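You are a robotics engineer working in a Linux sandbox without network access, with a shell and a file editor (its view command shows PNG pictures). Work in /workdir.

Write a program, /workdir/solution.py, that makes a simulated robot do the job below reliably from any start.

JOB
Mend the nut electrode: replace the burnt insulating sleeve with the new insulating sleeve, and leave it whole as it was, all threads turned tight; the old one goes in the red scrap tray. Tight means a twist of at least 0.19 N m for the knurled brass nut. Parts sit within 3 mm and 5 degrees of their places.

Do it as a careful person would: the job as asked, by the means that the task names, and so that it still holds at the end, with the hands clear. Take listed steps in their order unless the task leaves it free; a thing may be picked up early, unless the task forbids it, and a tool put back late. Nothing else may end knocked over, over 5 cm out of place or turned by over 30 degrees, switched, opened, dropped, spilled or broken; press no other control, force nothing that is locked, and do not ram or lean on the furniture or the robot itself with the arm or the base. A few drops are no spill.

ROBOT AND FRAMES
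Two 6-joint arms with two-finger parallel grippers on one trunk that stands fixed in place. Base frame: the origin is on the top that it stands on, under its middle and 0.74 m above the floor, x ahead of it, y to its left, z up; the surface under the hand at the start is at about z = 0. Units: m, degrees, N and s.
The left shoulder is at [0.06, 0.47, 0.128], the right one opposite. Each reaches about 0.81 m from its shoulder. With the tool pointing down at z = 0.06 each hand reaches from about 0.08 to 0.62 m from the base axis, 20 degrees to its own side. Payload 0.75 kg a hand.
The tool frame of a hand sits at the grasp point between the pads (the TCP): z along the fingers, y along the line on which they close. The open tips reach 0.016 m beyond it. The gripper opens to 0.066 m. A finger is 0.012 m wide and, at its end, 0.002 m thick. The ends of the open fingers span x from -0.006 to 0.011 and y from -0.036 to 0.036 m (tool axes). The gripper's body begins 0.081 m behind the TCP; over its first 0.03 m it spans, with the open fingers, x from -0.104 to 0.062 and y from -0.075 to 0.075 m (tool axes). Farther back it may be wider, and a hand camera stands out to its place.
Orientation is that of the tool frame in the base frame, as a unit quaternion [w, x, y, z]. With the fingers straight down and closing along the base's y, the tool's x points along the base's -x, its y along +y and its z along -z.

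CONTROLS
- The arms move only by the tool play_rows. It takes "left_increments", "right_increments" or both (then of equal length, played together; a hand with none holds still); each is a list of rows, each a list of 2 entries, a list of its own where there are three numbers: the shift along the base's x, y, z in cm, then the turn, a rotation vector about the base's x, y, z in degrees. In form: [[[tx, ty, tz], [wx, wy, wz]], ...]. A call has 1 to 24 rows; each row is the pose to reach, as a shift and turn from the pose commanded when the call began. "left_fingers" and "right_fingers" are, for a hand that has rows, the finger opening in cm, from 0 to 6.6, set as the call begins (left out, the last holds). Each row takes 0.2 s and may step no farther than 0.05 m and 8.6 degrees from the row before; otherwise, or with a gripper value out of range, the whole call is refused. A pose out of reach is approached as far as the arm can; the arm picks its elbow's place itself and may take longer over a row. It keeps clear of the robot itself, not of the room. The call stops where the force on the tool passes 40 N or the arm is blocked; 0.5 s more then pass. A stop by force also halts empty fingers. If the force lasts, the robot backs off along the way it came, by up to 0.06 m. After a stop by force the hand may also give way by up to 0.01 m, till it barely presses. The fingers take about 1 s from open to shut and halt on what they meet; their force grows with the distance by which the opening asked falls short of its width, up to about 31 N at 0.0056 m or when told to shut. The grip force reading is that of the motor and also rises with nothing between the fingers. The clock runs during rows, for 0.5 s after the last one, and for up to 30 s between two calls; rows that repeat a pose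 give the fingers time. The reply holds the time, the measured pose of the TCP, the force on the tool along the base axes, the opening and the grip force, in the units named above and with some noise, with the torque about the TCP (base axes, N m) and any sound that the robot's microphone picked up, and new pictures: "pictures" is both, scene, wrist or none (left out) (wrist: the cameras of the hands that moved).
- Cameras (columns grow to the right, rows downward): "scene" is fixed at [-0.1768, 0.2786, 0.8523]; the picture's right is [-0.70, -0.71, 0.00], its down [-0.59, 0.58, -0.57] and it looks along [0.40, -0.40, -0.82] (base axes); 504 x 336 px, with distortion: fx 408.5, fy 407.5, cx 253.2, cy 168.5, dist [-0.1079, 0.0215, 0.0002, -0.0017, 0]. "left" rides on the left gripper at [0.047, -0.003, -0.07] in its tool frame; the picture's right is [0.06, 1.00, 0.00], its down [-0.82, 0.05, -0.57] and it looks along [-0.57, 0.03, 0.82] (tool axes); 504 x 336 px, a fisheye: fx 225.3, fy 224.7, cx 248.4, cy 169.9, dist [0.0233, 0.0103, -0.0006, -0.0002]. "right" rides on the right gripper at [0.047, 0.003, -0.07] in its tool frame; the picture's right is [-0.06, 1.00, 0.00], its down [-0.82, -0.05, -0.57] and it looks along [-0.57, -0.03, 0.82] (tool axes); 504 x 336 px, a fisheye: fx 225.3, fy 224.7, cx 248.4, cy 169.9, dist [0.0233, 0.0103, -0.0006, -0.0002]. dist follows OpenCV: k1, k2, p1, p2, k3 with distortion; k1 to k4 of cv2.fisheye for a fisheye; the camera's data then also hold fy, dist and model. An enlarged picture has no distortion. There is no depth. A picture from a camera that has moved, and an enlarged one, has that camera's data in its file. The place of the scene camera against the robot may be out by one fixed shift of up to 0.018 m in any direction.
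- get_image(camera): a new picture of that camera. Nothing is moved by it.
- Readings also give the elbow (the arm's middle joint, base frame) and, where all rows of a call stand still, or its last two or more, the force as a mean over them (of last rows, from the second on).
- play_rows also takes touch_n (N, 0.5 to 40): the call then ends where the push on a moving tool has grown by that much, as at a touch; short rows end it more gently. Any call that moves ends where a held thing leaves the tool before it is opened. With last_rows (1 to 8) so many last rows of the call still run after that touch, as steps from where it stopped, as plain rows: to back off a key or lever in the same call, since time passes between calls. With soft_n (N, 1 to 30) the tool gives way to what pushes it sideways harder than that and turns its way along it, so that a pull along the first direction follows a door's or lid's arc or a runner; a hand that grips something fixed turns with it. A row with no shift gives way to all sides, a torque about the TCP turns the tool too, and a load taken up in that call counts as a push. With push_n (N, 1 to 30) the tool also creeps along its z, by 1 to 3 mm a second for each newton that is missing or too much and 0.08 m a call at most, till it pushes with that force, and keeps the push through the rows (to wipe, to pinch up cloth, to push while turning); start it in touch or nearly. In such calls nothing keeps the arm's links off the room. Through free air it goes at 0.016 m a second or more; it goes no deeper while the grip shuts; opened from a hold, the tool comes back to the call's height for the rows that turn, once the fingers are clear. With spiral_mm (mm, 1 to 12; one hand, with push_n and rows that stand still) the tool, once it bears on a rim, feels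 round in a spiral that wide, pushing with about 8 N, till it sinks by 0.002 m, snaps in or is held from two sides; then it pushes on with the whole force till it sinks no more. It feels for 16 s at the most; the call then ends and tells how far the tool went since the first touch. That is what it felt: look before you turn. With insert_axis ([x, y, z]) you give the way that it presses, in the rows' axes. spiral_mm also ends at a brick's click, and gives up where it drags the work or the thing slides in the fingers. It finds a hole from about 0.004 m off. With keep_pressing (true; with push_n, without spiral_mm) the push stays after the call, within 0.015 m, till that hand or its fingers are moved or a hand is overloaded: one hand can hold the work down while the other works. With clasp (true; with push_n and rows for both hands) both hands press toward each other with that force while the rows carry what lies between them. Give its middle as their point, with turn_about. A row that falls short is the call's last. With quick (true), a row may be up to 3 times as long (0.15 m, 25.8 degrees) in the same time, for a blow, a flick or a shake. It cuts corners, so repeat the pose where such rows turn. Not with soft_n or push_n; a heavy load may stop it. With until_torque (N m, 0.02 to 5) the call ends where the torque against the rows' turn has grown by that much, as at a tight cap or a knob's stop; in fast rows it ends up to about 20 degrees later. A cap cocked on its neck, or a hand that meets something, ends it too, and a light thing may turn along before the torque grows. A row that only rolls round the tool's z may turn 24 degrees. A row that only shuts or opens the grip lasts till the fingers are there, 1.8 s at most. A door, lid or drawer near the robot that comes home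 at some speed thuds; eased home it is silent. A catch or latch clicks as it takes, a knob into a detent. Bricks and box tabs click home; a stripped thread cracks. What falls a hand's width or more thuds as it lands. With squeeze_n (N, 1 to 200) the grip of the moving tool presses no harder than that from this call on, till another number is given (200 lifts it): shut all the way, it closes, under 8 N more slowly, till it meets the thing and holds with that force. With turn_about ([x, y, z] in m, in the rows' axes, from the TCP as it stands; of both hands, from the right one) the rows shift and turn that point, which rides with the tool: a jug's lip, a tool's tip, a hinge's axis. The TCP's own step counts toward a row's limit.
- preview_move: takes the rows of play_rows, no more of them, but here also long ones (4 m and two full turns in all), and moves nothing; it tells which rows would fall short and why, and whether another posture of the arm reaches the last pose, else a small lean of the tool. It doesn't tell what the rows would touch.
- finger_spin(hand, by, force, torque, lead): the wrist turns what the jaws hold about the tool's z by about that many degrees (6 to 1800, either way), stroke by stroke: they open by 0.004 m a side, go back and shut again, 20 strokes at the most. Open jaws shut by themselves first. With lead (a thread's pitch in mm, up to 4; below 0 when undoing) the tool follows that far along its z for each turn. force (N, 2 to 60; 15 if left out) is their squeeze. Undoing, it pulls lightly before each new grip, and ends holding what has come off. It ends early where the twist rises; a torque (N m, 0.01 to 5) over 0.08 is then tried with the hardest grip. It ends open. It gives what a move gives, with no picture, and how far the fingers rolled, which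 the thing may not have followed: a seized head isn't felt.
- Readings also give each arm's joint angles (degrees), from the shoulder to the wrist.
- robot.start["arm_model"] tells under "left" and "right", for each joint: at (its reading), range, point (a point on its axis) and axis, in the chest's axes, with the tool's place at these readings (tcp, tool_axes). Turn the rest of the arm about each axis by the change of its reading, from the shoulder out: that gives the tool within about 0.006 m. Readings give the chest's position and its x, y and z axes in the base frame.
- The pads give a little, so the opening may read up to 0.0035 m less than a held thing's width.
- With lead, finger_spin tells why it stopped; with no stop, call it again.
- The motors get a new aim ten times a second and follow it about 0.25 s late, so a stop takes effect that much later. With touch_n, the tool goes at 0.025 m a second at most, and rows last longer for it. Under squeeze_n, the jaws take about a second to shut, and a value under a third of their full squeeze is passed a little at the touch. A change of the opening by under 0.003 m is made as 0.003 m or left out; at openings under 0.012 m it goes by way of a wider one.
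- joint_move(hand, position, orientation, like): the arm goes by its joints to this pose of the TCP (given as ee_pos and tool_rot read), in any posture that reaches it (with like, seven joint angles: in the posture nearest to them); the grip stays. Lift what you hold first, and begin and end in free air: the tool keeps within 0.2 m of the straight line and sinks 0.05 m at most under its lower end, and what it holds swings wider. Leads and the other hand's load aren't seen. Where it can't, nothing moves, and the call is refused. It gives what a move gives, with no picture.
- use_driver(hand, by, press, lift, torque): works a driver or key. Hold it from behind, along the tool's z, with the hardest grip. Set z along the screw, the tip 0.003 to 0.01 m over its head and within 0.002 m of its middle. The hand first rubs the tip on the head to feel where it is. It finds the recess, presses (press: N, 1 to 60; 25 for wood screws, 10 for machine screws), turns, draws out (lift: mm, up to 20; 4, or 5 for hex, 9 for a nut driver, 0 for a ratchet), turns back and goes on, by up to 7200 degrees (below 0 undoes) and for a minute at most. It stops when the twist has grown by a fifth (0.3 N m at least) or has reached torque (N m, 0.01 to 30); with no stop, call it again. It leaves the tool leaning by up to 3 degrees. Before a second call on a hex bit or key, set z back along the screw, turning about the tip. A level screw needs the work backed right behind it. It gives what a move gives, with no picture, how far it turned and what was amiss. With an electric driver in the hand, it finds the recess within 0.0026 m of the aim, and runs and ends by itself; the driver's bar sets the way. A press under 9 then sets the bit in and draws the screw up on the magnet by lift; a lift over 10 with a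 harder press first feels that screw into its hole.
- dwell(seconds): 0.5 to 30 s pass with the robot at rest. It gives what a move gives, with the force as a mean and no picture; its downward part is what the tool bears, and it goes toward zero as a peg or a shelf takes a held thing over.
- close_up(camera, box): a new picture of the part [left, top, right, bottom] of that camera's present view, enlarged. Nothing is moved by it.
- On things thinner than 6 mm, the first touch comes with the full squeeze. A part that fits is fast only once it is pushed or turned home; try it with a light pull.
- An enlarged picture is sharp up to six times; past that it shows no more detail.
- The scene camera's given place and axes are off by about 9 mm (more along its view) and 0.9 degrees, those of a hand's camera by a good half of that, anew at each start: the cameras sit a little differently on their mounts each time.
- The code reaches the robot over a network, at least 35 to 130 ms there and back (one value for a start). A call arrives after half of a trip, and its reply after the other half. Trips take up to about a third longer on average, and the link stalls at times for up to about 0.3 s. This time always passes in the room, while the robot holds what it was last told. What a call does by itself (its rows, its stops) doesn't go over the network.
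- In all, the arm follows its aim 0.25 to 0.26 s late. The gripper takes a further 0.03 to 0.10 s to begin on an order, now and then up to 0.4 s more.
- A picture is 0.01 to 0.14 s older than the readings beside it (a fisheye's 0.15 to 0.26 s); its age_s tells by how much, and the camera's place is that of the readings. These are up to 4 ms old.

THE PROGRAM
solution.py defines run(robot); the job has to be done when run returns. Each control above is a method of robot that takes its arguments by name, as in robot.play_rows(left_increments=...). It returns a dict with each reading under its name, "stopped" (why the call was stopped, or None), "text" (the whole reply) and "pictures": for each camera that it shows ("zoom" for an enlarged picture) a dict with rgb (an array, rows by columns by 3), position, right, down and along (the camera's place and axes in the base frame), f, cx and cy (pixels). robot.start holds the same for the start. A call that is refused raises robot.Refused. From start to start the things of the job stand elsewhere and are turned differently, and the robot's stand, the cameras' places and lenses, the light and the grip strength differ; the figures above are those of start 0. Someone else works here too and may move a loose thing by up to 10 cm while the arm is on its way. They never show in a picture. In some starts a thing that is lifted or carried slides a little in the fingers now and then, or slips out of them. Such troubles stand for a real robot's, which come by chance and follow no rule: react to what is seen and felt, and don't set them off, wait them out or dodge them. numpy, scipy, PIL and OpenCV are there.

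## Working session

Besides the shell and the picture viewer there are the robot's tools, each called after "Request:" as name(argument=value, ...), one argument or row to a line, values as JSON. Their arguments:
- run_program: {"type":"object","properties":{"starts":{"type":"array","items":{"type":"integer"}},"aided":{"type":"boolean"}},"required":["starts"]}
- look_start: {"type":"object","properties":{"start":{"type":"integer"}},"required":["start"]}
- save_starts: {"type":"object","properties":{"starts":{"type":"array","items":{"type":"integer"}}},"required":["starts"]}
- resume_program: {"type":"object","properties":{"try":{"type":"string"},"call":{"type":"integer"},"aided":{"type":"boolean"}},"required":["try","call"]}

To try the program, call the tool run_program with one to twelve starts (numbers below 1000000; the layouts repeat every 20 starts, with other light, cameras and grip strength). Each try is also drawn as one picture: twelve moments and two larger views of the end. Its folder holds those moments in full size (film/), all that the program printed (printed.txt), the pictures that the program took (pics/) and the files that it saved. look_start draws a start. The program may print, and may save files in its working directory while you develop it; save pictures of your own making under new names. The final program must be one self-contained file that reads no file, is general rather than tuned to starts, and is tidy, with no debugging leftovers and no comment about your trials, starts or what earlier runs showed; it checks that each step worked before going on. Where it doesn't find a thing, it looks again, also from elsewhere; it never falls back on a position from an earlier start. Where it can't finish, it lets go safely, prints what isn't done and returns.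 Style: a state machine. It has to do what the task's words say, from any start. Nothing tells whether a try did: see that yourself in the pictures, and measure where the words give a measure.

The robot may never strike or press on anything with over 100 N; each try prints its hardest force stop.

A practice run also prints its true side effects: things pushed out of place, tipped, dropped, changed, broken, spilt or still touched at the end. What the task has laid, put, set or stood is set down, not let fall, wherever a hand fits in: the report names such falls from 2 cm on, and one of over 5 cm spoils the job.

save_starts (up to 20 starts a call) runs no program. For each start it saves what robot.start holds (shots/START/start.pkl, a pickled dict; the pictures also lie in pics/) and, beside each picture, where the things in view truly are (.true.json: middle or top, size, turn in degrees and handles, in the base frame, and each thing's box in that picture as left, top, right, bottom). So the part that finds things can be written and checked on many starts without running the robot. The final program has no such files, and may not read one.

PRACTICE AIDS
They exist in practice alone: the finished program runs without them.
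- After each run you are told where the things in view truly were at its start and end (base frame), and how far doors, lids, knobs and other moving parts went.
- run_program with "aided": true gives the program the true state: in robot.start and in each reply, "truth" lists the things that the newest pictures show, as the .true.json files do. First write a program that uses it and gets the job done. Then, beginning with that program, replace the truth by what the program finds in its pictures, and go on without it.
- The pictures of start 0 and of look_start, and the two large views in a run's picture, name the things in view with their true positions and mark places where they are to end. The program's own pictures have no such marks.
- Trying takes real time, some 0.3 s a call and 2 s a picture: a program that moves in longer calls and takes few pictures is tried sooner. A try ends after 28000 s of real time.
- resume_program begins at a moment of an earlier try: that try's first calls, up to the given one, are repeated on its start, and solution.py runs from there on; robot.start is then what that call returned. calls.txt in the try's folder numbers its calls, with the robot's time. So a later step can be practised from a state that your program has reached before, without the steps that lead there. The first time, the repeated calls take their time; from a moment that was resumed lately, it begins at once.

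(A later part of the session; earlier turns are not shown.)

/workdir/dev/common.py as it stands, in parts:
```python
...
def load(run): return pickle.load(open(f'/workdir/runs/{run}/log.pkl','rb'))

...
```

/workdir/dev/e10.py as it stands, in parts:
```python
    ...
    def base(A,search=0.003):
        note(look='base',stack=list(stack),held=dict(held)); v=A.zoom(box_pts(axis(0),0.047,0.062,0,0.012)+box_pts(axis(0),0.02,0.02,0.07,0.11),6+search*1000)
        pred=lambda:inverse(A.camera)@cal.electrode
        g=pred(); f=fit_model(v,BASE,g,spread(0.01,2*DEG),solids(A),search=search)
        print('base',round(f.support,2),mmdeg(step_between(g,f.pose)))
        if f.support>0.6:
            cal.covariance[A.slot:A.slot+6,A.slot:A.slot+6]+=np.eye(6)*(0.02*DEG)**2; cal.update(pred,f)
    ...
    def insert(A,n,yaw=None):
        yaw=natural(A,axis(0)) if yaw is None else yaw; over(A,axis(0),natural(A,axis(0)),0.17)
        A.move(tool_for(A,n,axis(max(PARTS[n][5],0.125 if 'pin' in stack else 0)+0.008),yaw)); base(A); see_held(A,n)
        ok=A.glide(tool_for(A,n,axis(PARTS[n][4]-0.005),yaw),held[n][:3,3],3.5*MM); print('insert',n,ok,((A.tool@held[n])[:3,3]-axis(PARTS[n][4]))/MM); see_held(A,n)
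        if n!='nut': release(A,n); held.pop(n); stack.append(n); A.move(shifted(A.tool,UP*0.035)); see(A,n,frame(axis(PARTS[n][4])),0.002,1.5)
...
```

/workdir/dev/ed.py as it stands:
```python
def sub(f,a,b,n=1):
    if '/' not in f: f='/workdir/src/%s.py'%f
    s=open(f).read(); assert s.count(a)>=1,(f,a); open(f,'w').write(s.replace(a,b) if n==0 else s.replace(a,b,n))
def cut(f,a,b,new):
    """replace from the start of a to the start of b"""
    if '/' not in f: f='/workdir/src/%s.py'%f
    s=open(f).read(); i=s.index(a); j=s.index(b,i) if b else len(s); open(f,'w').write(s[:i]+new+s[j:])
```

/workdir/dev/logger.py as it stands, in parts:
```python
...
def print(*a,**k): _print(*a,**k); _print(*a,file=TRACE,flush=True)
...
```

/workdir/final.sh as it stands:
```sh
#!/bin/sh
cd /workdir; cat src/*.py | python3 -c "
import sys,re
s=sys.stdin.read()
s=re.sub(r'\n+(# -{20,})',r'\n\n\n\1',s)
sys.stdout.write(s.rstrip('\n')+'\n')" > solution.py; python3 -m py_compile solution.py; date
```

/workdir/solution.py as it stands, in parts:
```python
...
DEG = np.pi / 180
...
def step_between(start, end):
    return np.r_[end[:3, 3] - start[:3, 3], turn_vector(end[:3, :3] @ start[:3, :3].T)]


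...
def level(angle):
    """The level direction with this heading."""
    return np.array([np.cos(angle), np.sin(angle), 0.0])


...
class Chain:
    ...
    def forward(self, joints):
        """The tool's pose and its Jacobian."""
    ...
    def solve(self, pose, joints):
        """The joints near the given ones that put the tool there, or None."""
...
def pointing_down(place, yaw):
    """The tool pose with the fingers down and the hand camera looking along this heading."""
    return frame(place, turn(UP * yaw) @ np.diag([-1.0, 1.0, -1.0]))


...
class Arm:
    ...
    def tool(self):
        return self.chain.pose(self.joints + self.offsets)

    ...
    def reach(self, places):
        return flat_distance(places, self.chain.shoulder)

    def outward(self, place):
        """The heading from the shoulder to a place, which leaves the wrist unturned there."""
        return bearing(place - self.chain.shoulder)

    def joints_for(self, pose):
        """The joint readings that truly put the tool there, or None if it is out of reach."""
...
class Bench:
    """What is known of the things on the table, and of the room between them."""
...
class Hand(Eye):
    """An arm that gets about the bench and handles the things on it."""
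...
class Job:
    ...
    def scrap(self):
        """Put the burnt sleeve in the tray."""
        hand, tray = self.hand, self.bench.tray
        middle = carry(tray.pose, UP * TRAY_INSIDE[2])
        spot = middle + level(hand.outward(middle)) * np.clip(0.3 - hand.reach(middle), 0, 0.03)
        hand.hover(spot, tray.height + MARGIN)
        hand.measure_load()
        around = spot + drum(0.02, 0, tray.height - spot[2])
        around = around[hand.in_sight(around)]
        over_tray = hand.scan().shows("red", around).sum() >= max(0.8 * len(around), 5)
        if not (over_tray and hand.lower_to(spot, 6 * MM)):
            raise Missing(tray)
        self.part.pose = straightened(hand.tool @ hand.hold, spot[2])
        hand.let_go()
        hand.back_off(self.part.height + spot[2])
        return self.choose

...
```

View /tmp/ends.png

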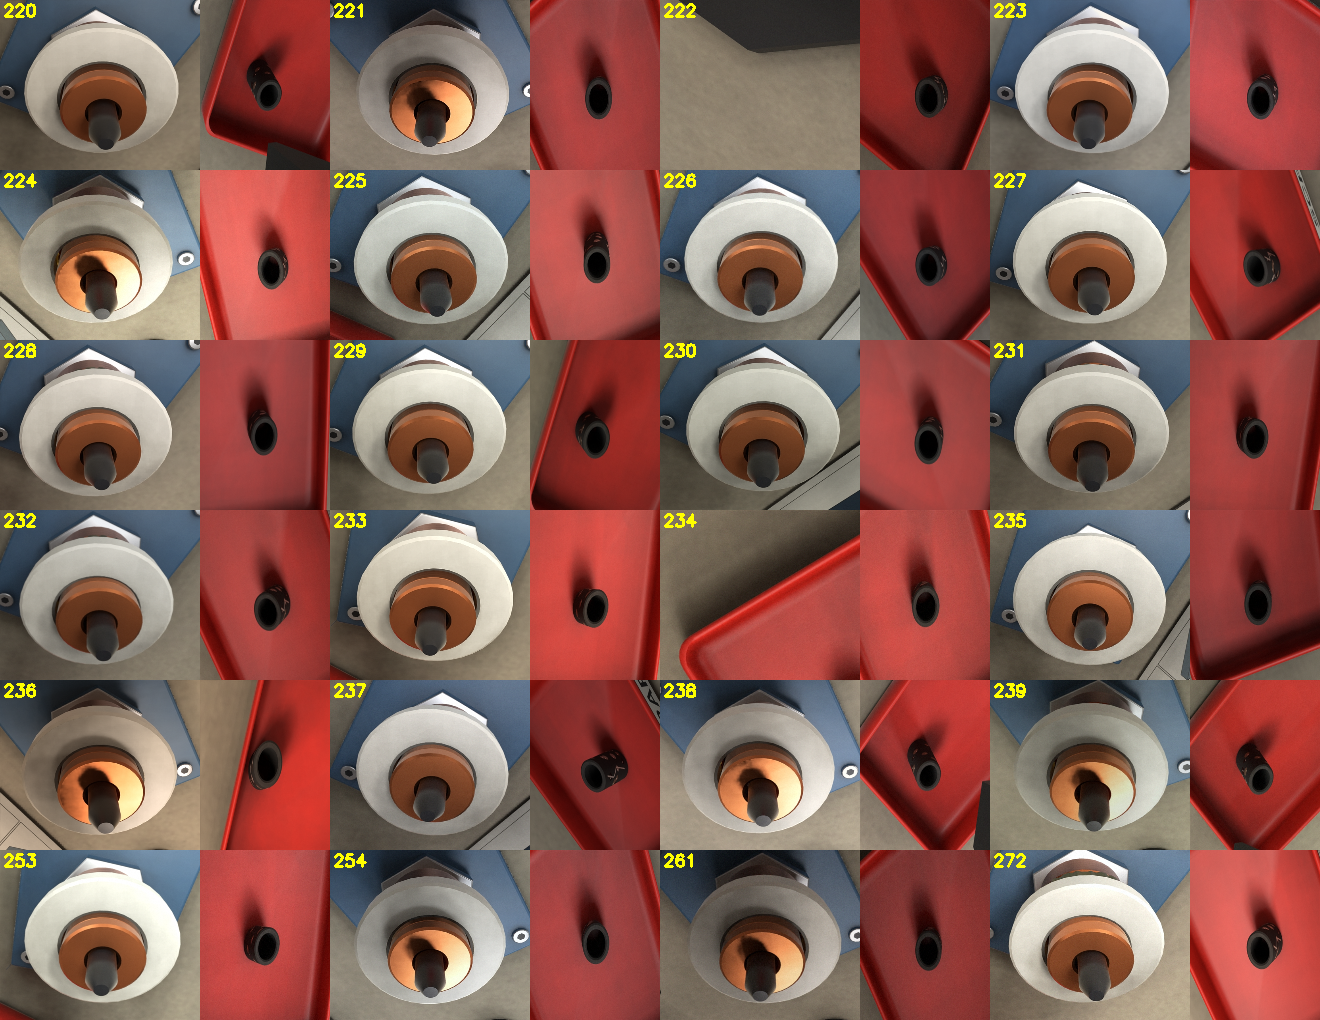

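```bash
cd /workdir && python3 - <<'E'
import json,glob
f=sorted(glob.glob('shots/*/pics/*scene*.true.json')+glob.glob('shots/*/*scene*.true.json'))[0]
d=json.load(open(f)); d=d if isinstance(d,list) else d.get('things',d)
for t in d:
    if 'scrap' in t['name']: print(t)
E
cat runs/037_start236/printed.txt
```

```text
{'name': 'scrap', 'top': [0.162, -0.273, 0.004], 'size': [0.124, 0.104], 'yaw': -72.0}
{'name': 'red scrap tray', 'centre': [0.162, -0.273, 0.015], 'size': [0.13, 0.11, 0.03], 'yaw': -72.0, 'tilt': 0, 'foot_top_z': [0.0, 0.03], 'box': [283, 119, 343, 176]}
The electrode is mended.
```

```bash
cd /workdir && cat > /tmp/reach.py <<'E'
import sys,pickle,glob; sys.path.insert(0,'/workdir')
from solution import *
class R: pass
r=R(); r.start=pickle.load(open(sorted(glob.glob('/workdir/shots/*/start.pkl'))[0],'rb'))
h=Hand(r,'right',Bench())
for z in (0.03,0.06,0.1,0.15):
    ok=[d for d in np.arange(0.08,0.32,0.01) if h.joints_for(pointing_down(np.r_[(h.chain.shoulder+d*level(1.0))[:2],z],1.0)) is not None]
    print(z,round(min(ok),2))
for d in (0.18,0.2,0.22,0.25,0.3):
    print(d,(h.joints_for(pointing_down(np.r_[(h.chain.shoulder+d*level(1.0))[:2],0.045],1.0))/DEG).round() if h.joints_for(pointing_down(np.r_[(h.chain.shoulder+d*level(1.0))[:2],0.045],1.0)) is not None else None)
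print((h.chain.limits/DEG).round().T)
E
python3 /tmp/reach.py; grep -h "found scrap tray" runs/034_*/trace.txt | sed 's/was.*T /T /' | awk '{print}' | cut -c1-120 | head -70
```

```text
0.03 0.08
0.06 0.08
0.1 0.08
0.15 0.08
0.18 [ 57. -22. 150.  -0.  52.  -0.]
0.2 [ 57. -18. 146.  -0.  51.  -0.]
0.22 [ 57. -14. 143.  -0.  51.  -0.]
0.25 [ 57.  -8. 137.  -0.  51.  -0.]
0.3 [ 57.   1. 127.  -0.  52.  -0.]
[[-175. -104.    2. -175. -105. -175.]
 [ 175.   70.  178.  175.  126.  175.]]
  25    found scrap tray [ 101.11 -156.06    0.  ] T [0.107, -0.156] z0.0 tilt 0 yaw -115.0
  27    found scrap tray [ 102.83 -158.18    0.  ] T [0.107, -0.156] z0.0 tilt 0 yaw -115.0
  42    found scrap tray [ 107.72 -155.64    0.  ] T [0.107, -0.156] z0.0 tilt 0 yaw -115.0
  44    found scrap tray [ 106.95 -157.92    0.  ] T [0.107, -0.156] z0.0 tilt 0 yaw -115.0
 681    found scrap tray [ 101.25 -154.46    0.  ] T [0.107, -0.156] z0.0 tilt 0 yaw -115.0
  21    found scrap tray [ 199.43 -190.57    0.  ] T [0.202, -0.185] z0.0 tilt 0 yaw -93.0
  25    found scrap tray [ 193.89 -192.54    0.  ] T [0.202, -0.185] z0.0 tilt 0 yaw -93.0
  42    found scrap tray [ 199.39 -190.78    0.  ] T [0.202, -0.185] z0.0 tilt 0 yaw -93.0
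  44    found scrap tray [ 195.76 -185.08    0.  ] T [0.202, -0.185] z0.0 tilt 0 yaw -93.0
  46    found scrap tray [ 193.55 -186.43    0.  ] T [0.202, -0.185] z0.0 tilt 0 yaw -93.0
 157    found scrap tray [ 186.92 -193.4     0.  ] T [0.202, -0.185] z0.0 tilt 0 yaw -93.0
 425    found scrap tray [ 185.24 -194.91    0.  ] T [0.202, -0.184] z0.0 tilt 0 yaw -93.0
 670    found scrap tray [ 197.21 -188.47    0.  ] T [0.202, -0.184] z0.0 tilt 0 yaw -93.0
  21    found scrap tray [ 187.34 -234.73    0.  ] T [0.177, -0.234] z0.0 tilt 0 yaw -104.0
  42    found scrap tray [ 180.91 -228.14    0.  ] T [0.177, -0.234] z0.0 tilt 0 yaw -104.0
  44    found scrap tray [ 175.45 -233.11    0.  ] T [0.177, -0.234] z0.0 tilt 0 yaw -104.0
 679    found scrap tray [ 185.5  -228.81    0.  ] T [0.177, -0.234] z0.0 tilt 0 yaw -104.0
  45    found scrap tray [ 269.64 -343.9     0.  ] T [0.274, -0.344] z0.0 tilt 0 yaw -75.0
 666    found scrap tray [ 272.05 -343.69    0.  ] T [0.274, -0.344] z0.0 tilt 0 yaw -74.0
  21    found scrap tray [ 403.39 -246.69    0.  ] T [0.39, -0.249] z0.0 tilt 0 yaw -88.0
  42    found scrap tray [ 394.84 -251.75    0.  ] T [0.39, -0.249] z0.0 tilt 0 yaw -88.0
  44    found scrap tray [ 393.4  -249.36    0.  ] T [0.39, -0.249] z0.0 tilt 0 yaw -88.0
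  46    found scrap tray [ 393.04 -250.16    0.  ] T [0.39, -0.249] z0.0 tilt 0 yaw -88.0
 655    found scrap tray [ 394.84 -250.74    0.  ] T [0.39, -0.249] z0.0 tilt 0 yaw -88.0
  44    found scrap tray [ 160.46 -259.33    0.  ] T [0.17, -0.26] z0.0 tilt 0 yaw -95.0
  72    found scrap tray [ 149.73 -253.79    0.  ] T [0.17, -0.26] z0.0 tilt 0 yaw -95.0
 680    found scrap tray [ 157.73 -258.6     0.  ] T [0.17, -0.26] z0.0 tilt 0 yaw -95.0
  44    found scrap tray [ 137.34 -278.48    0.  ] T [0.141, -0.277] z0.0 tilt 0 yaw -98.0
 159    found scrap tray [ 134.41 -284.58    0.  ] T [0.141, -0.277] z0.0 tilt 0 yaw -98.0
 680    found scrap tray [ 137.62 -278.93    0.  ] T [0.141, -0.277] z0.0 tilt 0 yaw -98.0
  44    found scrap tray [ 156.44 -271.84    0.  ] T [0.162, -0.273] z0.0 tilt 0 yaw -72.0
 686    found scrap tray [ 154.98 -271.13    0.  ] T [0.162, -0.273] z0.0 tilt 0 yaw -72.0
  21    found scrap tray [ 207.33 -198.58    0.  ] T [0.208, -0.194] z0.0 tilt 0 yaw -93.0
  42    found scrap tray [ 201.37 -198.35    0.  ] T [0.208, -0.194] z0.0 tilt 0 yaw -93.0
  44    found scrap tray [ 197.71 -195.67    0.  ] T [0.208, -0.194] z0.0 tilt 0 yaw -93.0
  46    found scrap tray [ 195.85 -197.61    0.  ] T [0.208, -0.194] z0.0 tilt 0 yaw -93.0
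 172    found scrap tray [ 192.61 -204.58    0.  ] T [0.208, -0.194] z0.0 tilt 0 yaw -93.0
 443    found scrap tray [ 198.02 -202.28    0.  ] T [0.208, -0.194] z0.0 tilt 0 yaw -93.0
 683    found scrap tray [ 202.28 -196.85    0.  ] T [0.208, -0.194] z0.0 tilt 0 yaw -93.0
  21    found scrap tray [ 210.62 -140.06    0.  ] T [0.218, -0.134] z0.0 tilt 0 yaw -98.0
  25    found scrap tray [ 206.73 -140.      0.  ] T [0.218, -0.134] z0.0 tilt 0 yaw -98.0
  27    found scrap tray [ 207.72 -141.82    0.  ] T [0.218, -0.134] z0.0 tilt 0 yaw -98.0
  42    found scrap tray [ 216.45 -135.85    0.  ] T [0.218, -0.134] z0.0 tilt 0 yaw -98.0
  44    found scrap tray [ 212.98 -133.6     0.  ] T [0.218, -0.134] z0.0 tilt 0 yaw -98.0
  46    found scrap tray [ 212.02 -134.21    0.  ] T [0.218, -0.134] z0.0 tilt 0 yaw -98.0
 665    found scrap tray [ 218.18 -135.82    0.  ] T [0.219, -0.134] z0.0 tilt 0 yaw -98.0
  49    found scrap tray [ 133.6 -291.3    0. ] T [0.147, -0.287] z0.0 tilt 0 yaw -115.0
 706    found scrap tray [ 132.5  -289.95    0.  ] T [0.148, -0.286] z0.0 tilt 0 yaw -115.0
  21    found scrap tray [ 251.42 -220.61    0.  ] T [0.272, -0.207] z0.0 tilt 0 yaw -96.0
  25    found scrap tray [ 248.79 -215.74    0.  ] T [0.272, -0.207] z0.0 tilt 0 yaw -96.0
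  42    found scrap tray [ 277.01 -212.79    0.  ] T [0.272, -0.207] z0.0 tilt 0 yaw -96.0
  45    found scrap tray [ 271.5  -206.44    0.  ] T [0.272, -0.207] z0.0 tilt 0 yaw -96.0
  47    found scrap tray [ 272.22 -208.28    0.  ] T [0.272, -0.207] z0.0 tilt 0 yaw -96.0
 680    found scrap tray [ 276.7  -212.14    0.  ] T [0.272, -0.207] z0.0 tilt 0 yaw -96.0
```

```bash
cd /workdir && for f in runs/0*/solution.py; do r=$(dirname $f); echo "$(basename $r | cut -c1-3) $(grep -h -B1 -A1 'spot = middle\|spot = carry(tray\|spot = .*tray' $f | tr -s ' ' | tr '\n' '|' | cut -c1-260)"; done | uniq -f1 | head -20; grep -l "out of reach" runs/0*/printed.txt | head; for r in runs/034_start207 runs/034_start196 runs/034_start199; do sed -n '/== scrap/,/== pick_up/p' $r/trace.txt | cut -c1-170; done
```

```text
002 
017  middle = tray.pose[:3, 3]| spot = middle + turn(UP * hand.outward(middle))[:, 0] * np.clip(0.3 - hand.reach(middle), 0, 0.03) + UP * 4 * MM| hand.hover(spot, tray.height + 0.014)|
018  middle = tray.pose[:3, 3]| spot = middle + level(hand.outward(middle)) * np.clip(0.3 - hand.reach(middle), 0, 0.03) + UP * 4 * MM| hand.hover(spot, tray.height + 0.014)|
023  middle = carry(tray.pose, UP * TRAY_INSIDE[2])| spot = middle + level(hand.outward(middle)) * np.clip(0.3 - hand.reach(middle), 0, 0.03)| hand.hover(spot, tray.height + MARGIN)|
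runs/019_start13/printed.txt
 294 == scrap burnt sleeve t=375
 294    heading 68 twist -0 tilt 1 gap -26 room gap 102 at [ 147. -260.   44.]
 296    see burnt sleeve held 0.93  [ 0.02 -0.02 -0.05] lean 0.2 at [ 145.   -262.36   52.64] T [0.157, -0.258] z0.054 tilt 0 yaw -99.0
 310    glide False 13 miss [ 0.11  0.54 10.37] push 15.4
 313 == pick_up new sleeve t=396
 283 == scrap burnt sleeve t=365
 283    heading 31 twist 0 tilt 1 gap -26 room gap 66 at [ 298. -327.   43.]
 287    see burnt sleeve held 0.82  [-0.03  0.06  0.08] lean 0.1 at [ 296.74 -328.27   52.85] T [0.297, -0.33] z0.052 tilt 0 yaw -128.0
 301    glide False 13 miss [ 0.46 -0.61 12.85] push 16.6
 304 == pick_up new sleeve t=388
 293 == scrap burnt sleeve t=388
 293    heading 68 twist -0 tilt 0 gap -26 room gap 102 at [ 147. -253.   43.]
 295    see burnt sleeve held 0.85  [ 0.02 -0.02 -0.04] lean 0.5 at [ 145.61 -255.59   50.15] T [0.145, -0.255] z0.05 tilt 0 yaw -90.0
 308    glide False 12 miss [-0.27  0.88 12.36] push 13.9
 311 == pick_up new sleeve t=408
```

```bash
cd /workdir && cp solution.py dev/old/solution_037.py && python3 - <<'E'
import sys; sys.path.insert(0,'dev')
from ed import *
sub('70_job','np.clip(0.3 - hand.reach(middle), 0, 0.03)','np.clip(0.24 - hand.reach(middle), 0, 0.02)')
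sub('70_job','''"""Put the burnt sleeve in the tray."""''','''"""Put the burnt sleeve in the tray: in its middle, unless that is too near the arm's own base."""''')
E
./final.sh; diff solution.py dev/old/solution_037.py; awk 'length>110' solution.py
```

```text
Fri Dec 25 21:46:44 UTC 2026
1794c1794
<         """Put the burnt sleeve in the tray: in its middle, unless that is too near the arm's own base."""
---
>         """Put the burnt sleeve in the tray."""
1797c1797
<         spot = middle + level(hand.outward(middle)) * np.clip(0.24 - hand.reach(middle), 0, 0.02)
---
>         spot = middle + level(hand.outward(middle)) * np.clip(0.3 - hand.reach(middle), 0, 0.03)
```

Request:
run_program(
  starts=[300,302,304,306,307,308,309,315,316,318,319,327],
)

```text
start 300: the program ran to its end; ended at 805 s after 678 calls; force stops 0; side effects: none; picture: runs/038_start300/film.png
truly, at the start (base frame, m): new insulating sleeve middle [0.189, 0.099, 0.019], turned -161.0 degrees; black guide pin middle [0.25, 0.02, 0.096], turned -90.0 degrees; copper head middle [0.25, 0.02, 0.087], turned -90.0 degrees; white spatter ring middle [0.25, 0.02, 0.087], turned -90.0 degrees; knurled brass nut middle [0.25, 0.02, 0.07], turned -90.0 degrees; scrap top [0.162, -0.273, 0.004], turned -72.0 degrees; leaflet middle [0.476, 0.051, 0.133], turned -93.0 degrees; pin holder middle [0.27, 0.16, 0.011], turned -90.0 degrees; red scrap tray middle [0.162, -0.273, 0.015], turned -72.0 degrees
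truly, at the end (base frame, m): black guide pin middle [0.25, 0.021, 0.096], turned -76.0 degrees; copper head middle [0.25, 0.02, 0.087], turned -90.0 degrees; white spatter ring middle [0.25, 0.021, 0.087], turned -85.0 degrees; knurled brass nut middle [0.25, 0.02, 0.07], turned -116.0 degrees; burnt insulating sleeve middle [0.167, -0.253, 0.023], turned -96.0 degrees; scrap top [0.162, -0.273, 0.004], turned -72.0 degrees; pin holder middle [0.27, 0.16, 0.011], turned -90.0 degrees; red scrap tray middle [0.162, -0.273, 0.015], turned -72.0 degrees; leaflet middle [0.476, 0.051, 0.133], turned -93.0 degrees
The electrode is mended.

start 302: the program ran to its end; ended at 835 s after 671 calls; force stops 0; side effects: none; picture: runs/038_start302/film.png
truly, at the start (base frame, m): new insulating sleeve middle [0.059, 0.12, 0.019], turned 69.0 degrees; black guide pin middle [0.25, 0.02, 0.096], turned -90.0 degrees; copper head middle [0.25, 0.02, 0.087], turned -90.0 degrees; white spatter ring middle [0.25, 0.02, 0.087], turned -90.0 degrees; knurled brass nut middle [0.25, 0.02, 0.07], turned -90.0 degrees; scrap top [0.106, -0.243, 0.004], turned -81.0 degrees; leaflet middle [0.461, 0.01, 0.133], turned -88.0 degrees; pin holder middle [0.27, 0.16, 0.011], turned -90.0 degrees; red scrap tray middle [0.106, -0.243, 0.015], turned -81.0 degrees
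truly, at the end (base frame, m): black guide pin middle [0.25, 0.02, 0.096], turned -95.0 degrees; copper head middle [0.25, 0.02, 0.087], turned -90.0 degrees; white spatter ring middle [0.25, 0.02, 0.087], turned -87.0 degrees; knurled brass nut middle [0.25, 0.02, 0.07], turned -90.0 degrees; burnt insulating sleeve middle [0.105, -0.233, 0.023], turned -81.0 degrees; scrap top [0.106, -0.243, 0.004], turned -81.0 degrees; pin holder middle [0.27, 0.16, 0.011], turned -91.0 degrees; leaflet middle [0.461, 0.01, 0.133], turned -88.0 degrees
The electrode is mended.

start 304: the program ran to its end; ended at 793 s after 675 calls; force stops 0; side effects: none; picture: runs/038_start304/film.png
truly, at the start (base frame, m): new insulating sleeve middle [0.203, 0.157, 0.019], turned 107.0 degrees; black guide pin middle [0.25, -0.03, 0.096], turned -90.0 degrees; copper head middle [0.25, -0.03, 0.087], turned -90.0 degrees; white spatter ring middle [0.25, -0.03, 0.087], turned -90.0 degrees; knurled brass nut middle [0.25, -0.03, 0.07], turned -90.0 degrees; scrap top [0.217, -0.231, 0.004], turned -107.0 degrees; leaflet middle [0.447, -0.116, 0.133], turned -83.0 degrees; pin holder middle [0.27, 0.11, 0.011], turned -90.0 degrees; red scrap tray middle [0.217, -0.231, 0.015], turned -107.0 degrees
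truly, at the end (base frame, m): black guide pin middle [0.249, -0.03, 0.096], turned -84.0 degrees; copper head middle [0.249, -0.03, 0.087], turned -92.0 degrees; white spatter ring middle [0.249, -0.03, 0.087], turned -91.0 degrees; knurled brass nut middle [0.25, -0.03, 0.07], turned -89.0 degrees; burnt insulating sleeve middle [0.212, -0.233, 0.023], turned -99.0 degrees; scrap top [0.217, -0.231, 0.004], turned -107.0 degrees; leaflet middle [0.447, -0.116, 0.133], turned -83.0 degrees; red scrap tray middle [0.217, -0.231, 0.015], turned -107.0 degrees; pin holder middle [0.27, 0.109, 0.011], turned -90.0 degrees
The electrode is mended.

start 306: the program ran to its end; ended at 791 s after 688 calls; force stops 0; side effects: none; picture: runs/038_start306/film.png
truly, at the start (base frame, m): new insulating sleeve middle [0.153, 0.082, 0.019], turned -97.0 degrees; black guide pin middle [0.25, 0.02, 0.096], turned -90.0 degrees; copper head middle [0.25, 0.02, 0.087], turned -90.0 degrees; white spatter ring middle [0.25, 0.02, 0.087], turned -90.0 degrees; knurled brass nut middle [0.25, 0.02, 0.07], turned -90.0 degrees; scrap top [0.228, -0.249, 0.004], turned -82.0 degrees; leaflet middle [0.428, 0.112, 0.133], turned -90.0 degrees; pin holder middle [0.27, 0.16, 0.011], turned -90.0 degrees; red scrap tray middle [0.228, -0.249, 0.015], turned -82.0 degrees
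truly, at the end (base frame, m): black guide pin middle [0.25, 0.02, 0.096], turned -89.0 degrees; copper head middle [0.25, 0.02, 0.087], turned -90.0 degrees; white spatter ring middle [0.249, 0.02, 0.087], turned 90.0 degrees; knurled brass nut middle [0.25, 0.02, 0.07], turned -106.0 degrees; burnt insulating sleeve middle [0.223, -0.25, 0.023], turned -107.0 degrees; scrap top [0.228, -0.249, 0.004], turned -82.0 degrees; leaflet middle [0.428, 0.112, 0.133], turned -90.0 degrees; red scrap tray middle [0.228, -0.249, 0.015], turned -82.0 degrees; pin holder middle [0.269, 0.161, 0.011], turned -91.0 degrees
The electrode is mended.

start 307: the program ran to its end; ended at 732 s after 569 calls; force stops 0; side effects: none; picture: runs/038_start307/film.png
truly, at the start (base frame, m): new insulating sleeve middle [0.105, 0.043, 0.019], turned -129.0 degrees; black guide pin middle [0.2, 0.02, 0.096], turned -90.0 degrees; copper head middle [0.2, 0.02, 0.087], turned -90.0 degrees; white spatter ring middle [0.2, 0.02, 0.087], turned -90.0 degrees; knurled brass nut middle [0.2, 0.02, 0.07], turned -90.0 degrees; scrap top [0.147, -0.287, 0.004], turned -115.0 degrees; leaflet middle [0.439, 0.082, 0.133], turned -87.0 degrees; pin holder middle [0.22, 0.16, 0.011], turned -90.0 degrees; red scrap tray middle [0.147, -0.287, 0.015], turned -115.0 degrees
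truly, at the end (base frame, m): black guide pin middle [0.2, 0.02, 0.096], turned -88.0 degrees; copper head middle [0.2, 0.019, 0.087], turned -90.0 degrees; white spatter ring middle [0.142, 0.131, 0.007], turned -168.0 degrees; knurled brass nut middle [0.065, 0.061, 0.01], turned -61.0 degrees; burnt insulating sleeve middle [0.151, -0.268, 0.023], turned -98.0 degrees; scrap top [0.148, -0.286, 0.004], turned -115.0 degrees; leaflet middle [0.439, 0.082, 0.133], turned -87.0 degrees; red scrap tray middle [0.148, -0.286, 0.015], turned -115.0 degrees; pin holder middle [0.22, 0.159, 0.011], turned -90.0 degrees
pick_up: the brass nut isn't where it should be
pick_up: the left hand was stopped: out of reach
pick_up: the left hand was stopped: out of reach
pick_up: the left hand was stopped: out of reach
pick_up: the left hand was stopped: out of reach
pick_up: the left hand was stopped: out of reach
recover: the left hand was stopped: out of reach
pick_up: the left hand was stopped: out of reach
pick_up: the left hand was stopped: out of reach
Not done: the brass nut isn't fitted; the spatter ring isn't fitted; the nut isn't tight

start 308: the program ran to its end; ended at 831 s after 679 calls; force stops 0; side effects: none; picture: runs/038_start308/film.png
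truly, at the start (base frame, m): new insulating sleeve middle [0.221, 0.185, 0.019], turned 81.0 degrees; black guide pin middle [0.25, 0.02, 0.096], turned -90.0 degrees; copper head middle [0.25, 0.02, 0.087], turned -90.0 degrees; white spatter ring middle [0.25, 0.02, 0.087], turned -90.0 degrees; knurled brass nut middle [0.25, 0.02, 0.07], turned -90.0 degrees; scrap top [0.166, -0.162, 0.004], turned -113.0 degrees; pin holder middle [0.27, 0.16, 0.011], turned -90.0 degrees; leaflet middle [0.486, -0.056, 0.133], turned -94.0 degrees; red scrap tray middle [0.166, -0.162, 0.015], turned -113.0 degrees
truly, at the end (base frame, m): black guide pin middle [0.25, 0.021, 0.096], turned -89.0 degrees; copper head middle [0.25, 0.02, 0.087], turned -88.0 degrees; white spatter ring middle [0.249, 0.019, 0.087], turned -90.0 degrees; knurled brass nut middle [0.25, 0.02, 0.07], turned -90.0 degrees; burnt insulating sleeve middle [0.158, -0.156, 0.023], turned -90.0 degrees; scrap top [0.166, -0.162, 0.004], turned -113.0 degrees; pin holder middle [0.27, 0.16, 0.011], turned -90.0 degrees; leaflet middle [0.486, -0.056, 0.133], turned -94.0 degrees; red scrap tray middle [0.166, -0.162, 0.015], turned -113.0 degrees
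The electrode is mended.

start 309: the program ran to its end; ended at 785 s after 678 calls; force stops 0; side effects: none; picture: runs/038_start309/film.png
truly, at the start (base frame, m): new insulating sleeve middle [0.198, -0.083, 0.019], turned 25.0 degrees; black guide pin middle [0.25, 0.02, 0.096], turned -90.0 degrees; copper head middle [0.25, 0.02, 0.087], turned -90.0 degrees; white spatter ring middle [0.25, 0.02, 0.087], turned -90.0 degrees; knurled brass nut middle [0.25, 0.02, 0.07], turned -90.0 degrees; scrap top [0.216, -0.296, 0.004], turned -78.0 degrees; leaflet middle [0.469, -0.046, 0.133], turned -85.0 degrees; pin holder middle [0.27, 0.16, 0.011], turned -90.0 degrees; red scrap tray middle [0.216, -0.296, 0.015], turned -78.0 degrees
truly, at the end (base frame, m): black guide pin middle [0.249, 0.02, 0.096], turned -108.0 degrees; copper head middle [0.249, 0.02, 0.087], turned -109.0 degrees; white spatter ring middle [0.249, 0.02, 0.087], turned -89.0 degrees; knurled brass nut middle [0.25, 0.02, 0.07], turned -105.0 degrees; burnt insulating sleeve middle [0.22, -0.292, 0.023], turned -116.0 degrees; scrap top [0.216, -0.296, 0.004], turned -78.0 degrees; red scrap tray middle [0.216, -0.296, 0.015], turned -78.0 degrees; pin holder middle [0.269, 0.16, 0.011], turned -90.0 degrees; leaflet middle [0.469, -0.046, 0.133], turned -85.0 degrees
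The electrode is mended.

start 315: the program ran to its end; ended at 799 s after 664 calls; force stops 0; side effects: none; picture: runs/038_start315/film.png
truly, at the start (base frame, m): new insulating sleeve middle [0.15, -0.052, 0.019], turned -7.0 degrees; black guide pin middle [0.25, 0.02, 0.096], turned -90.0 degrees; copper head middle [0.25, 0.02, 0.087], turned -90.0 degrees; white spatter ring middle [0.25, 0.02, 0.087], turned -90.0 degrees; knurled brass nut middle [0.25, 0.02, 0.07], turned -90.0 degrees; scrap top [0.177, -0.234, 0.004], turned -104.0 degrees; leaflet middle [0.412, -0.026, 0.133], turned -88.0 degrees; pin holder middle [0.27, 0.16, 0.011], turned -90.0 degrees; red scrap tray middle [0.177, -0.234, 0.015], turned -104.0 degrees
truly, at the end (base frame, m): black guide pin middle [0.25, 0.02, 0.096], turned -85.0 degrees; copper head middle [0.25, 0.02, 0.087], turned -74.0 degrees; white spatter ring middle [0.25, 0.02, 0.087], turned -103.0 degrees; knurled brass nut middle [0.25, 0.02, 0.07], turned -88.0 degrees; burnt insulating sleeve middle [0.174, -0.235, 0.023], turned -111.0 degrees; scrap top [0.177, -0.234, 0.004], turned -104.0 degrees; pin holder middle [0.269, 0.16, 0.011], turned -90.0 degrees; red scrap tray middle [0.177, -0.234, 0.015], turned -104.0 degrees; leaflet middle [0.412, -0.026, 0.133], turned -88.0 degrees
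The electrode is mended.

start 316: the program ran to its end; ended at 846 s after 695 calls; force stops 0; side effects: none; picture: runs/038_start316/film.png
truly, at the start (base frame, m): new insulating sleeve middle [0.198, 0.091, 0.019], turned 109.0 degrees; black guide pin middle [0.25, -0.03, 0.096], turned -90.0 degrees; copper head middle [0.25, -0.03, 0.087], turned -90.0 degrees; white spatter ring middle [0.25, -0.03, 0.087], turned -90.0 degrees; knurled brass nut middle [0.25, -0.03, 0.07], turned -90.0 degrees; scrap top [0.274, -0.344, 0.004], turned -75.0 degrees; red scrap tray middle [0.274, -0.344, 0.015], turned -75.0 degrees; leaflet middle [0.421, 0.015, 0.133], turned -86.0 degrees
truly, at the end (base frame, m): new insulating sleeve middle [0.25, -0.03, 0.069], turned 108.0 degrees; black guide pin middle [0.25, -0.03, 0.096], turned -91.0 degrees; copper head middle [0.25, -0.031, 0.087], turned -103.0 degrees; white spatter ring middle [0.25, -0.031, 0.087], turned -89.0 degrees; knurled brass nut middle [0.25, -0.03, 0.07], turned -36.0 degrees; burnt insulating sleeve middle [0.275, -0.348, 0.023], turned -129.0 degrees; scrap top [0.274, -0.344, 0.004], turned -75.0 degrees; red scrap tray middle [0.274, -0.344, 0.015], turned -75.0 degrees; pin holder middle [0.27, 0.11, 0.011], turned -90.0 degrees; leaflet middle [0.421, 0.015, 0.133], turned -86.0 degrees
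pick_up: the brass nut isn't where it should be
The electrode is mended.

start 318: the program ran to its end; ended at 793 s after 688 calls; force stops 0; side effects: none; picture: runs/038_start318/film.png
truly, at the start (base frame, m): new insulating sleeve middle [0.195, 0.114, 0.019], turned -115.0 degrees; black guide pin middle [0.3, -0.03, 0.096], turned -90.0 degrees; copper head middle [0.3, -0.03, 0.087], turned -90.0 degrees; white spatter ring middle [0.3, -0.03, 0.087], turned -90.0 degrees; knurled brass nut middle [0.3, -0.03, 0.07], turned -90.0 degrees; scrap top [0.17, -0.26, 0.004], turned -95.0 degrees; pin holder middle [0.32, 0.11, 0.011], turned -90.0 degrees; red scrap tray middle [0.17, -0.26, 0.015], turned -95.0 degrees; leaflet middle [0.524, -0.07, 0.133], turned -98.0 degrees
truly, at the end (base frame, m): black guide pin middle [0.3, -0.031, 0.096], turned -102.0 degrees; copper head middle [0.3, -0.031, 0.087], turned -90.0 degrees; white spatter ring middle [0.3, -0.031, 0.087], turned -95.0 degrees; knurled brass nut middle [0.3, -0.03, 0.07], turned -99.0 degrees; burnt insulating sleeve middle [0.171, -0.253, 0.023], turned -88.0 degrees; scrap top [0.17, -0.259, 0.004], turned -95.0 degrees; leaflet middle [0.524, -0.07, 0.133], turned -98.0 degrees; red scrap tray middle [0.17, -0.259, 0.015], turned -95.0 degrees; pin holder middle [0.32, 0.11, 0.011], turned -90.0 degrees
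The electrode is mended.

start 319: the program ran to its end; ended at 19 s after 19 calls; force stops 0; side effects: none; picture: runs/038_start319/film.png
truly, at the start (base frame, m): new insulating sleeve middle [0.249, 0.05, 0.019], turned 38.0 degrees; black guide pin middle [0.25, -0.03, 0.096], turned -90.0 degrees; copper head middle [0.25, -0.03, 0.087], turned -90.0 degrees; white spatter ring middle [0.25, -0.03, 0.087], turned -90.0 degrees; knurled brass nut middle [0.25, -0.03, 0.07], turned -90.0 degrees; scrap top [0.141, -0.277, 0.004], turned -98.0 degrees; leaflet middle [0.473, 0.026, 0.133], turned -94.0 degrees; pin holder middle [0.27, 0.11, 0.011], turned -90.0 degrees; red scrap tray middle [0.141, -0.277, 0.015], turned -98.0 degrees
truly, at the end (base frame, m): new insulating sleeve middle [0.249, 0.05, 0.019], turned 38.0 degrees; black guide pin middle [0.25, -0.03, 0.096], turned -90.0 degrees; copper head middle [0.25, -0.03, 0.087], turned -90.0 degrees; white spatter ring middle [0.25, -0.03, 0.087], turned -90.0 degrees; knurled brass nut middle [0.25, -0.03, 0.07], turned -90.0 degrees; scrap top [0.141, -0.277, 0.004], turned -98.0 degrees; leaflet middle [0.473, 0.026, 0.133], turned -94.0 degrees; pin holder middle [0.27, 0.11, 0.011], turned -90.0 degrees; red scrap tray middle [0.141, -0.277, 0.015], turned -98.0 degrees
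wake: the left hand can't reach [0.212 0.177 0.32 ]
recover: the left hand can't reach [0.29  0.025 0.251]
recover: the left hand can't reach [0.29  0.026 0.252]
recover: the left hand can't reach [0.29  0.025 0.247]
recover: the left hand can't reach [0.291 0.024 0.241]
recover: the left hand can't reach [0.291 0.025 0.243]
recover: the left hand can't reach [0.29  0.026 0.245]
recover: the left hand can't reach [0.29  0.026 0.247]
recover: the left hand can't reach [0.289 0.027 0.25 ]
give_up: the left hand can't reach [0.289 0.028 0.253]
finish: the left hand can't reach [0.212 0.177 0.32 ]
Not done: the new sleeve isn't fitted; the burnt sleeve isn't seen in the tray

start 327: the program ran to its end; ended at 829 s after 697 calls; force stops 0; side effects: none; picture: runs/038_start327/film.png
truly, at the start (base frame, m): new insulating sleeve middle [0.105, 0.043, 0.019], turned -129.0 degrees; black guide pin middle [0.2, 0.02, 0.096], turned -90.0 degrees; copper head middle [0.2, 0.02, 0.087], turned -90.0 degrees; white spatter ring middle [0.2, 0.02, 0.087], turned -90.0 degrees; knurled brass nut middle [0.2, 0.02, 0.07], turned -90.0 degrees; scrap top [0.147, -0.287, 0.004], turned -115.0 degrees; leaflet middle [0.439, 0.082, 0.133], turned -87.0 degrees; pin holder middle [0.22, 0.16, 0.011], turned -90.0 degrees; red scrap tray middle [0.147, -0.287, 0.015], turned -115.0 degrees
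truly, at the end (base frame, m): copper head middle [0.2, 0.02, 0.087], turned -87.0 degrees; white spatter ring middle [0.2, 0.02, 0.087], turned -88.0 degrees; knurled brass nut middle [0.2, 0.02, 0.07], turned -110.0 degrees; burnt insulating sleeve middle [0.154, -0.265, 0.023], turned -102.0 degrees; scrap top [0.148, -0.287, 0.004], turned -115.0 degrees; leaflet middle [0.439, 0.082, 0.133], turned -87.0 degrees; red scrap tray middle [0.148, -0.287, 0.015], turned -115.0 degrees; pin holder middle [0.221, 0.159, 0.011], turned -90.0 degrees
pick_up: the copper head has slipped from the fingers
recover: the left hand was stopped: stopped in row 1 (left hand): the held thing left the tool; the commanded pose is now the measured one
The electrode is mended.
```

Request:
save_starts(
  starts=[319],
)

```text
shots/319: start.pkl, pics/000_scene.true.json, pics/000_right.true.json, pics/000_left.true.json
```

View /workdir/runs/038_start307/film.png

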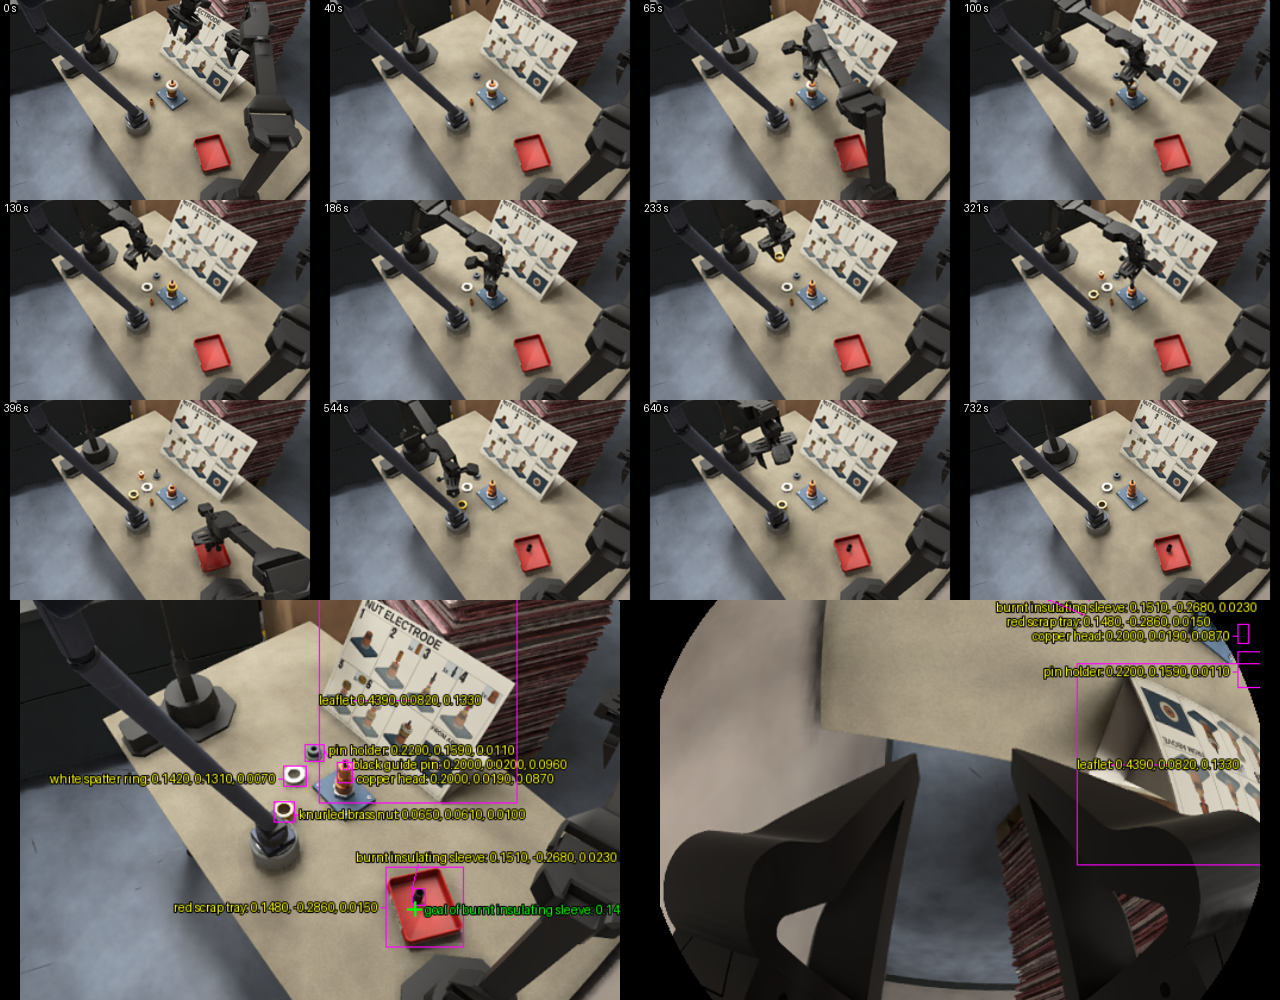

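```bash
cd /workdir && python3 - <<'E'
import pickle,glob,numpy as np
for f in sorted(glob.glob('shots/*/start.pkl'),key=lambda f:int(f.split('/')[1])):
    s=pickle.load(open(f,'rb'))
    print(f.split('/')[1],s['left_joint angles'],s['right_joint angles'], s['left_ee_pos'] if '319' in f else '')
E
```

```text
0 [51.9, 19.6, 0.0, 54.9, 0.1, 106.8, 51.6] [50.1, 8.0, 0.0, 66.4, 0.0, 106.7, 49.8] 
1 [61.1, 22.4, 0.0, 50.5, 0.1, 108.3, 60.5] [49.5, 1.5, 0.0, 79.6, 0.1, 100.0, 49.1] 
2 [50.3, 9.5, 0.0, 69.4, 0.1, 102.3, 50.1] [59.8, 10.7, 0.0, 62.0, 0.1, 108.4, 59.4] 
3 [50.0, 7.1, 0.0, 72.7, 0.0, 101.4, 49.8] [51.4, 15.4, 0.0, 61.2, -0.1, 104.7, 51.0] 
4 [52.0, 19.4, 0.0, 55.2, 0.0, 106.7, 51.6] [49.2, -0.6, 0.0, 82.2, 0.1, 99.5, 48.9] 
5 [49.4, 5.5, 0.0, 66.0, 0.1, 109.6, 49.2] [52.6, 22.0, 0.0, 51.2, 0.1, 108.1, 52.1] 
6 [60.7, 19.8, 0.0, 54.7, 0.1, 106.9, 60.3] [52.2, 20.0, 0.0, 54.2, 0.0, 107.1, 51.8] 
7 [60.9, 21.9, 0.0, 51.3, 0.1, 108.1, 60.6] [49.5, 1.7, 0.0, 79.5, 0.1, 100.0, 49.1] 
8 [50.4, 9.3, 0.0, 69.7, 0.0, 102.2, 50.0] [52.6, 22.7, 0.0, 50.0, 0.1, 108.6, 52.2] 
9 [61.9, 30.4, 0.0, 37.3, 0.1, 113.6, 61.5] [50.0, 6.1, 0.0, 73.9, 0.1, 101.1, 49.7] 
10 [51.5, 17.1, 0.0, 58.7, 0.0, 105.5, 51.3] [50.4, 9.2, 0.0, 69.8, 0.1, 102.1, 50.1] 
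11 [52.5, 22.8, 0.0, 49.9, 0.1, 108.6, 52.2] [60.2, 16.7, 0.0, 52.4, 0.1, 112.1, 59.8] 
12 [50.6, 11.3, 0.0, 67.0, 0.1, 103.0, 50.4] [50.3, 8.3, 0.0, 70.9, 0.0, 101.9, 49.9] 
13 [49.6, 3.6, 0.0, 77.2, 0.1, 100.5, 49.4] [51.9, 17.6, 0.0, 57.8, -0.1, 105.7, 51.6] 
14 [62.1, 32.9, 0.0, 32.9, 0.0, 115.5, 61.7] [38.9, 1.2, 0.0, 80.0, 0.0, 99.9, 38.7] 
15 [61.5, 26.2, 0.0, 44.4, 0.0, 110.7, 61.0] [51.4, 15.6, 0.0, 60.7, 0.1, 104.8, 50.9] 
16 [62.1, 32.3, 0.0, 34.0, 0.0, 115.0, 61.7] [49.9, 5.2, 0.0, 75.0, 0.1, 100.9, 49.6] 
17 [52.3, 21.6, 0.0, 51.7, 0.1, 108.0, 51.9] [59.8, 9.8, 0.0, 63.4, 0.0, 107.9, 59.4] 
18 [60.6, 19.6, 0.0, 54.9, 0.0, 106.8, 60.3] [49.9, 5.6, 0.0, 74.6, 0.1, 101.1, 49.7] 
19 [60.8, 21.3, 0.0, 52.3, 0.1, 107.8, 60.5] [49.3, 0.6, 0.0, 80.7, 0.2, 99.8, 49.0] 
319 [62.7, 44.9, 0.0, 10.9, 0.1, 125.7, 62.3] [49.4, 1.0, 0.0, 80.3, 0.0, 99.8, 49.1] [0.2881, 0.0284, 0.2672]
```

```bash
cd /workdir && cat > /tmp/w.py <<'E'
import sys,pickle,glob; sys.path.insert(0,'/workdir')
from solution import *
np.set_printoptions(precision=2,suppress=True,linewidth=160)
class R: pass
r=R(); r.start=pickle.load(open('/workdir/shots/319/start.pkl','rb'))
h=Hand(r,'left',Bench()); c=h.chain
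print('zero',c.zero/DEG,'axes',c.axes,'points',c.points,sep='\n')
pose=h.nearest_lookout
seed=c.zero.copy(); seed[0]+=(h.outward(pose[:3,3])-h.outward(c.tool[:3,3]))*c.axes[0,2]
here,jac=c.forward(seed); seed[5]+=step_between(here,pose)[3:]@jac[3:,5]
j=seed
for i in range(12):
    here,jac=c.forward(j); e=step_between(here,pose); st=np.linalg.solve(jac.T@jac+1e-6*np.eye(6),jac.T@e); j=j+st/max(1,abs(st).max()/0.4); j[2]=max(j[2],c.limits[2,0]); print(j/DEG,abs(e).max())
E
python3 /tmp/w.py; ls runs/038_start307; sed -n '505,569p' runs/038_start307/calls.txt | awk '{printf "%s:%s:%s ",$1,$2,$4}'
```

```text
zero
[ 62.67  44.93  10.94   0.06 125.72  62.32]
axes
[[ 0.    0.   -1.  ]
 [ 0.89  0.46  0.  ]
 [ 0.89  0.46  0.  ]
 [-0.38  0.74 -0.56]
 [ 0.89  0.46 -0.  ]
 [ 0.01 -0.02  1.  ]]
points
[[0.06 0.47 0.08]
 [0.06 0.47 0.13]
 [0.18 0.24 0.3 ]
 [0.25 0.1  0.41]
 [0.29 0.02 0.47]
 [0.29 0.03 0.36]]
[ 62.66  56.15   2.     0.07 137.41  -0.01] 0.14827820767616903
[ 62.66  66.01   2.     0.08 149.28   0.01] 0.24022058078950922
[ 62.66  75.39   2.     0.1  160.3    0.04] 0.5771410363205777
[ 62.66  84.23   2.     0.14 170.66   0.08] 0.8934717405203044
[ 62.66  92.41   2.     0.27 180.32   0.22] 1.1913768351698604
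[ 62.66  99.72   2.    -5.76 189.05  -5.82] 1.4683614512105658
[ 62.65 105.77   2.    -0.79 196.32  -0.71] 1.7107377797817287
[ 62.65 110.     2.    -0.46 201.45  -0.35] 1.923282920191284
[ 62.66 111.95   2.    -0.33 203.74  -0.21] 2.0689778437262056
[ 62.67 112.4    2.    -0.24 204.08  -0.12] 2.1351717050304413
[ 62.68 112.69   2.    -0.16 204.2   -0.05] 2.147722072036615
[ 62.68 113.02   2.    -0.09 204.35   0.01] 2.154257113157898
calls.txt
film
film.png
pics
printed.txt
solution.py
505:647.0:play_rows 506:648.0:play_rows 507:649.0:play_rows 508:649.8:play_rows 509:650.8:play_rows 510:651.9:play_rows 511:653.5:play_rows 512:656.6:play_rows 513:658.2:play_rows 514:659.0:joint_move 515:661.4:play_rows 516:664.0:play_rows 517:664.1:get_image 518:665.5:play_rows 519:665.6:close_up 520:666.9:play_rows 521:667.9:play_rows 522:668.9:play_rows 523:669.9:play_rows 524:670.9:play_rows 525:671.7:play_rows 526:672.5:play_rows 527:673.5:play_rows 528:674.6:play_rows 529:676.2:play_rows 530:679.3:play_rows 531:680.9:play_rows 532:681.7:joint_move 533:684.1:play_rows 534:686.8:play_rows 535:686.9:get_image 536:688.2:play_rows 537:688.3:close_up 538:689.6:play_rows 539:690.6:play_rows 540:691.6:play_rows 541:692.7:play_rows 542:693.7:play_rows 543:694.5:play_rows 544:695.5:play_rows 545:696.5:play_rows 546:698.1:play_rows 547:701.2:play_rows 548:702.8:play_rows 549:703.6:joint_move 550:706.0:play_rows 551:708.6:play_rows 552:708.8:get_image 553:710.1:play_rows 554:710.2:close_up 555:711.5:play_rows 556:712.5:play_rows 557:713.5:play_rows 558:714.5:play_rows 559:715.5:play_rows 560:716.7:play_rows 561:717.6:play_rows 562:718.6:play_rows 563:719.6:play_rows 564:721.0:play_rows 565:724.1:play_rows 566:725.7:play_rows 567:726.5:joint_move 568:727.6:play_rows 569:732.4:play_rows 
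```

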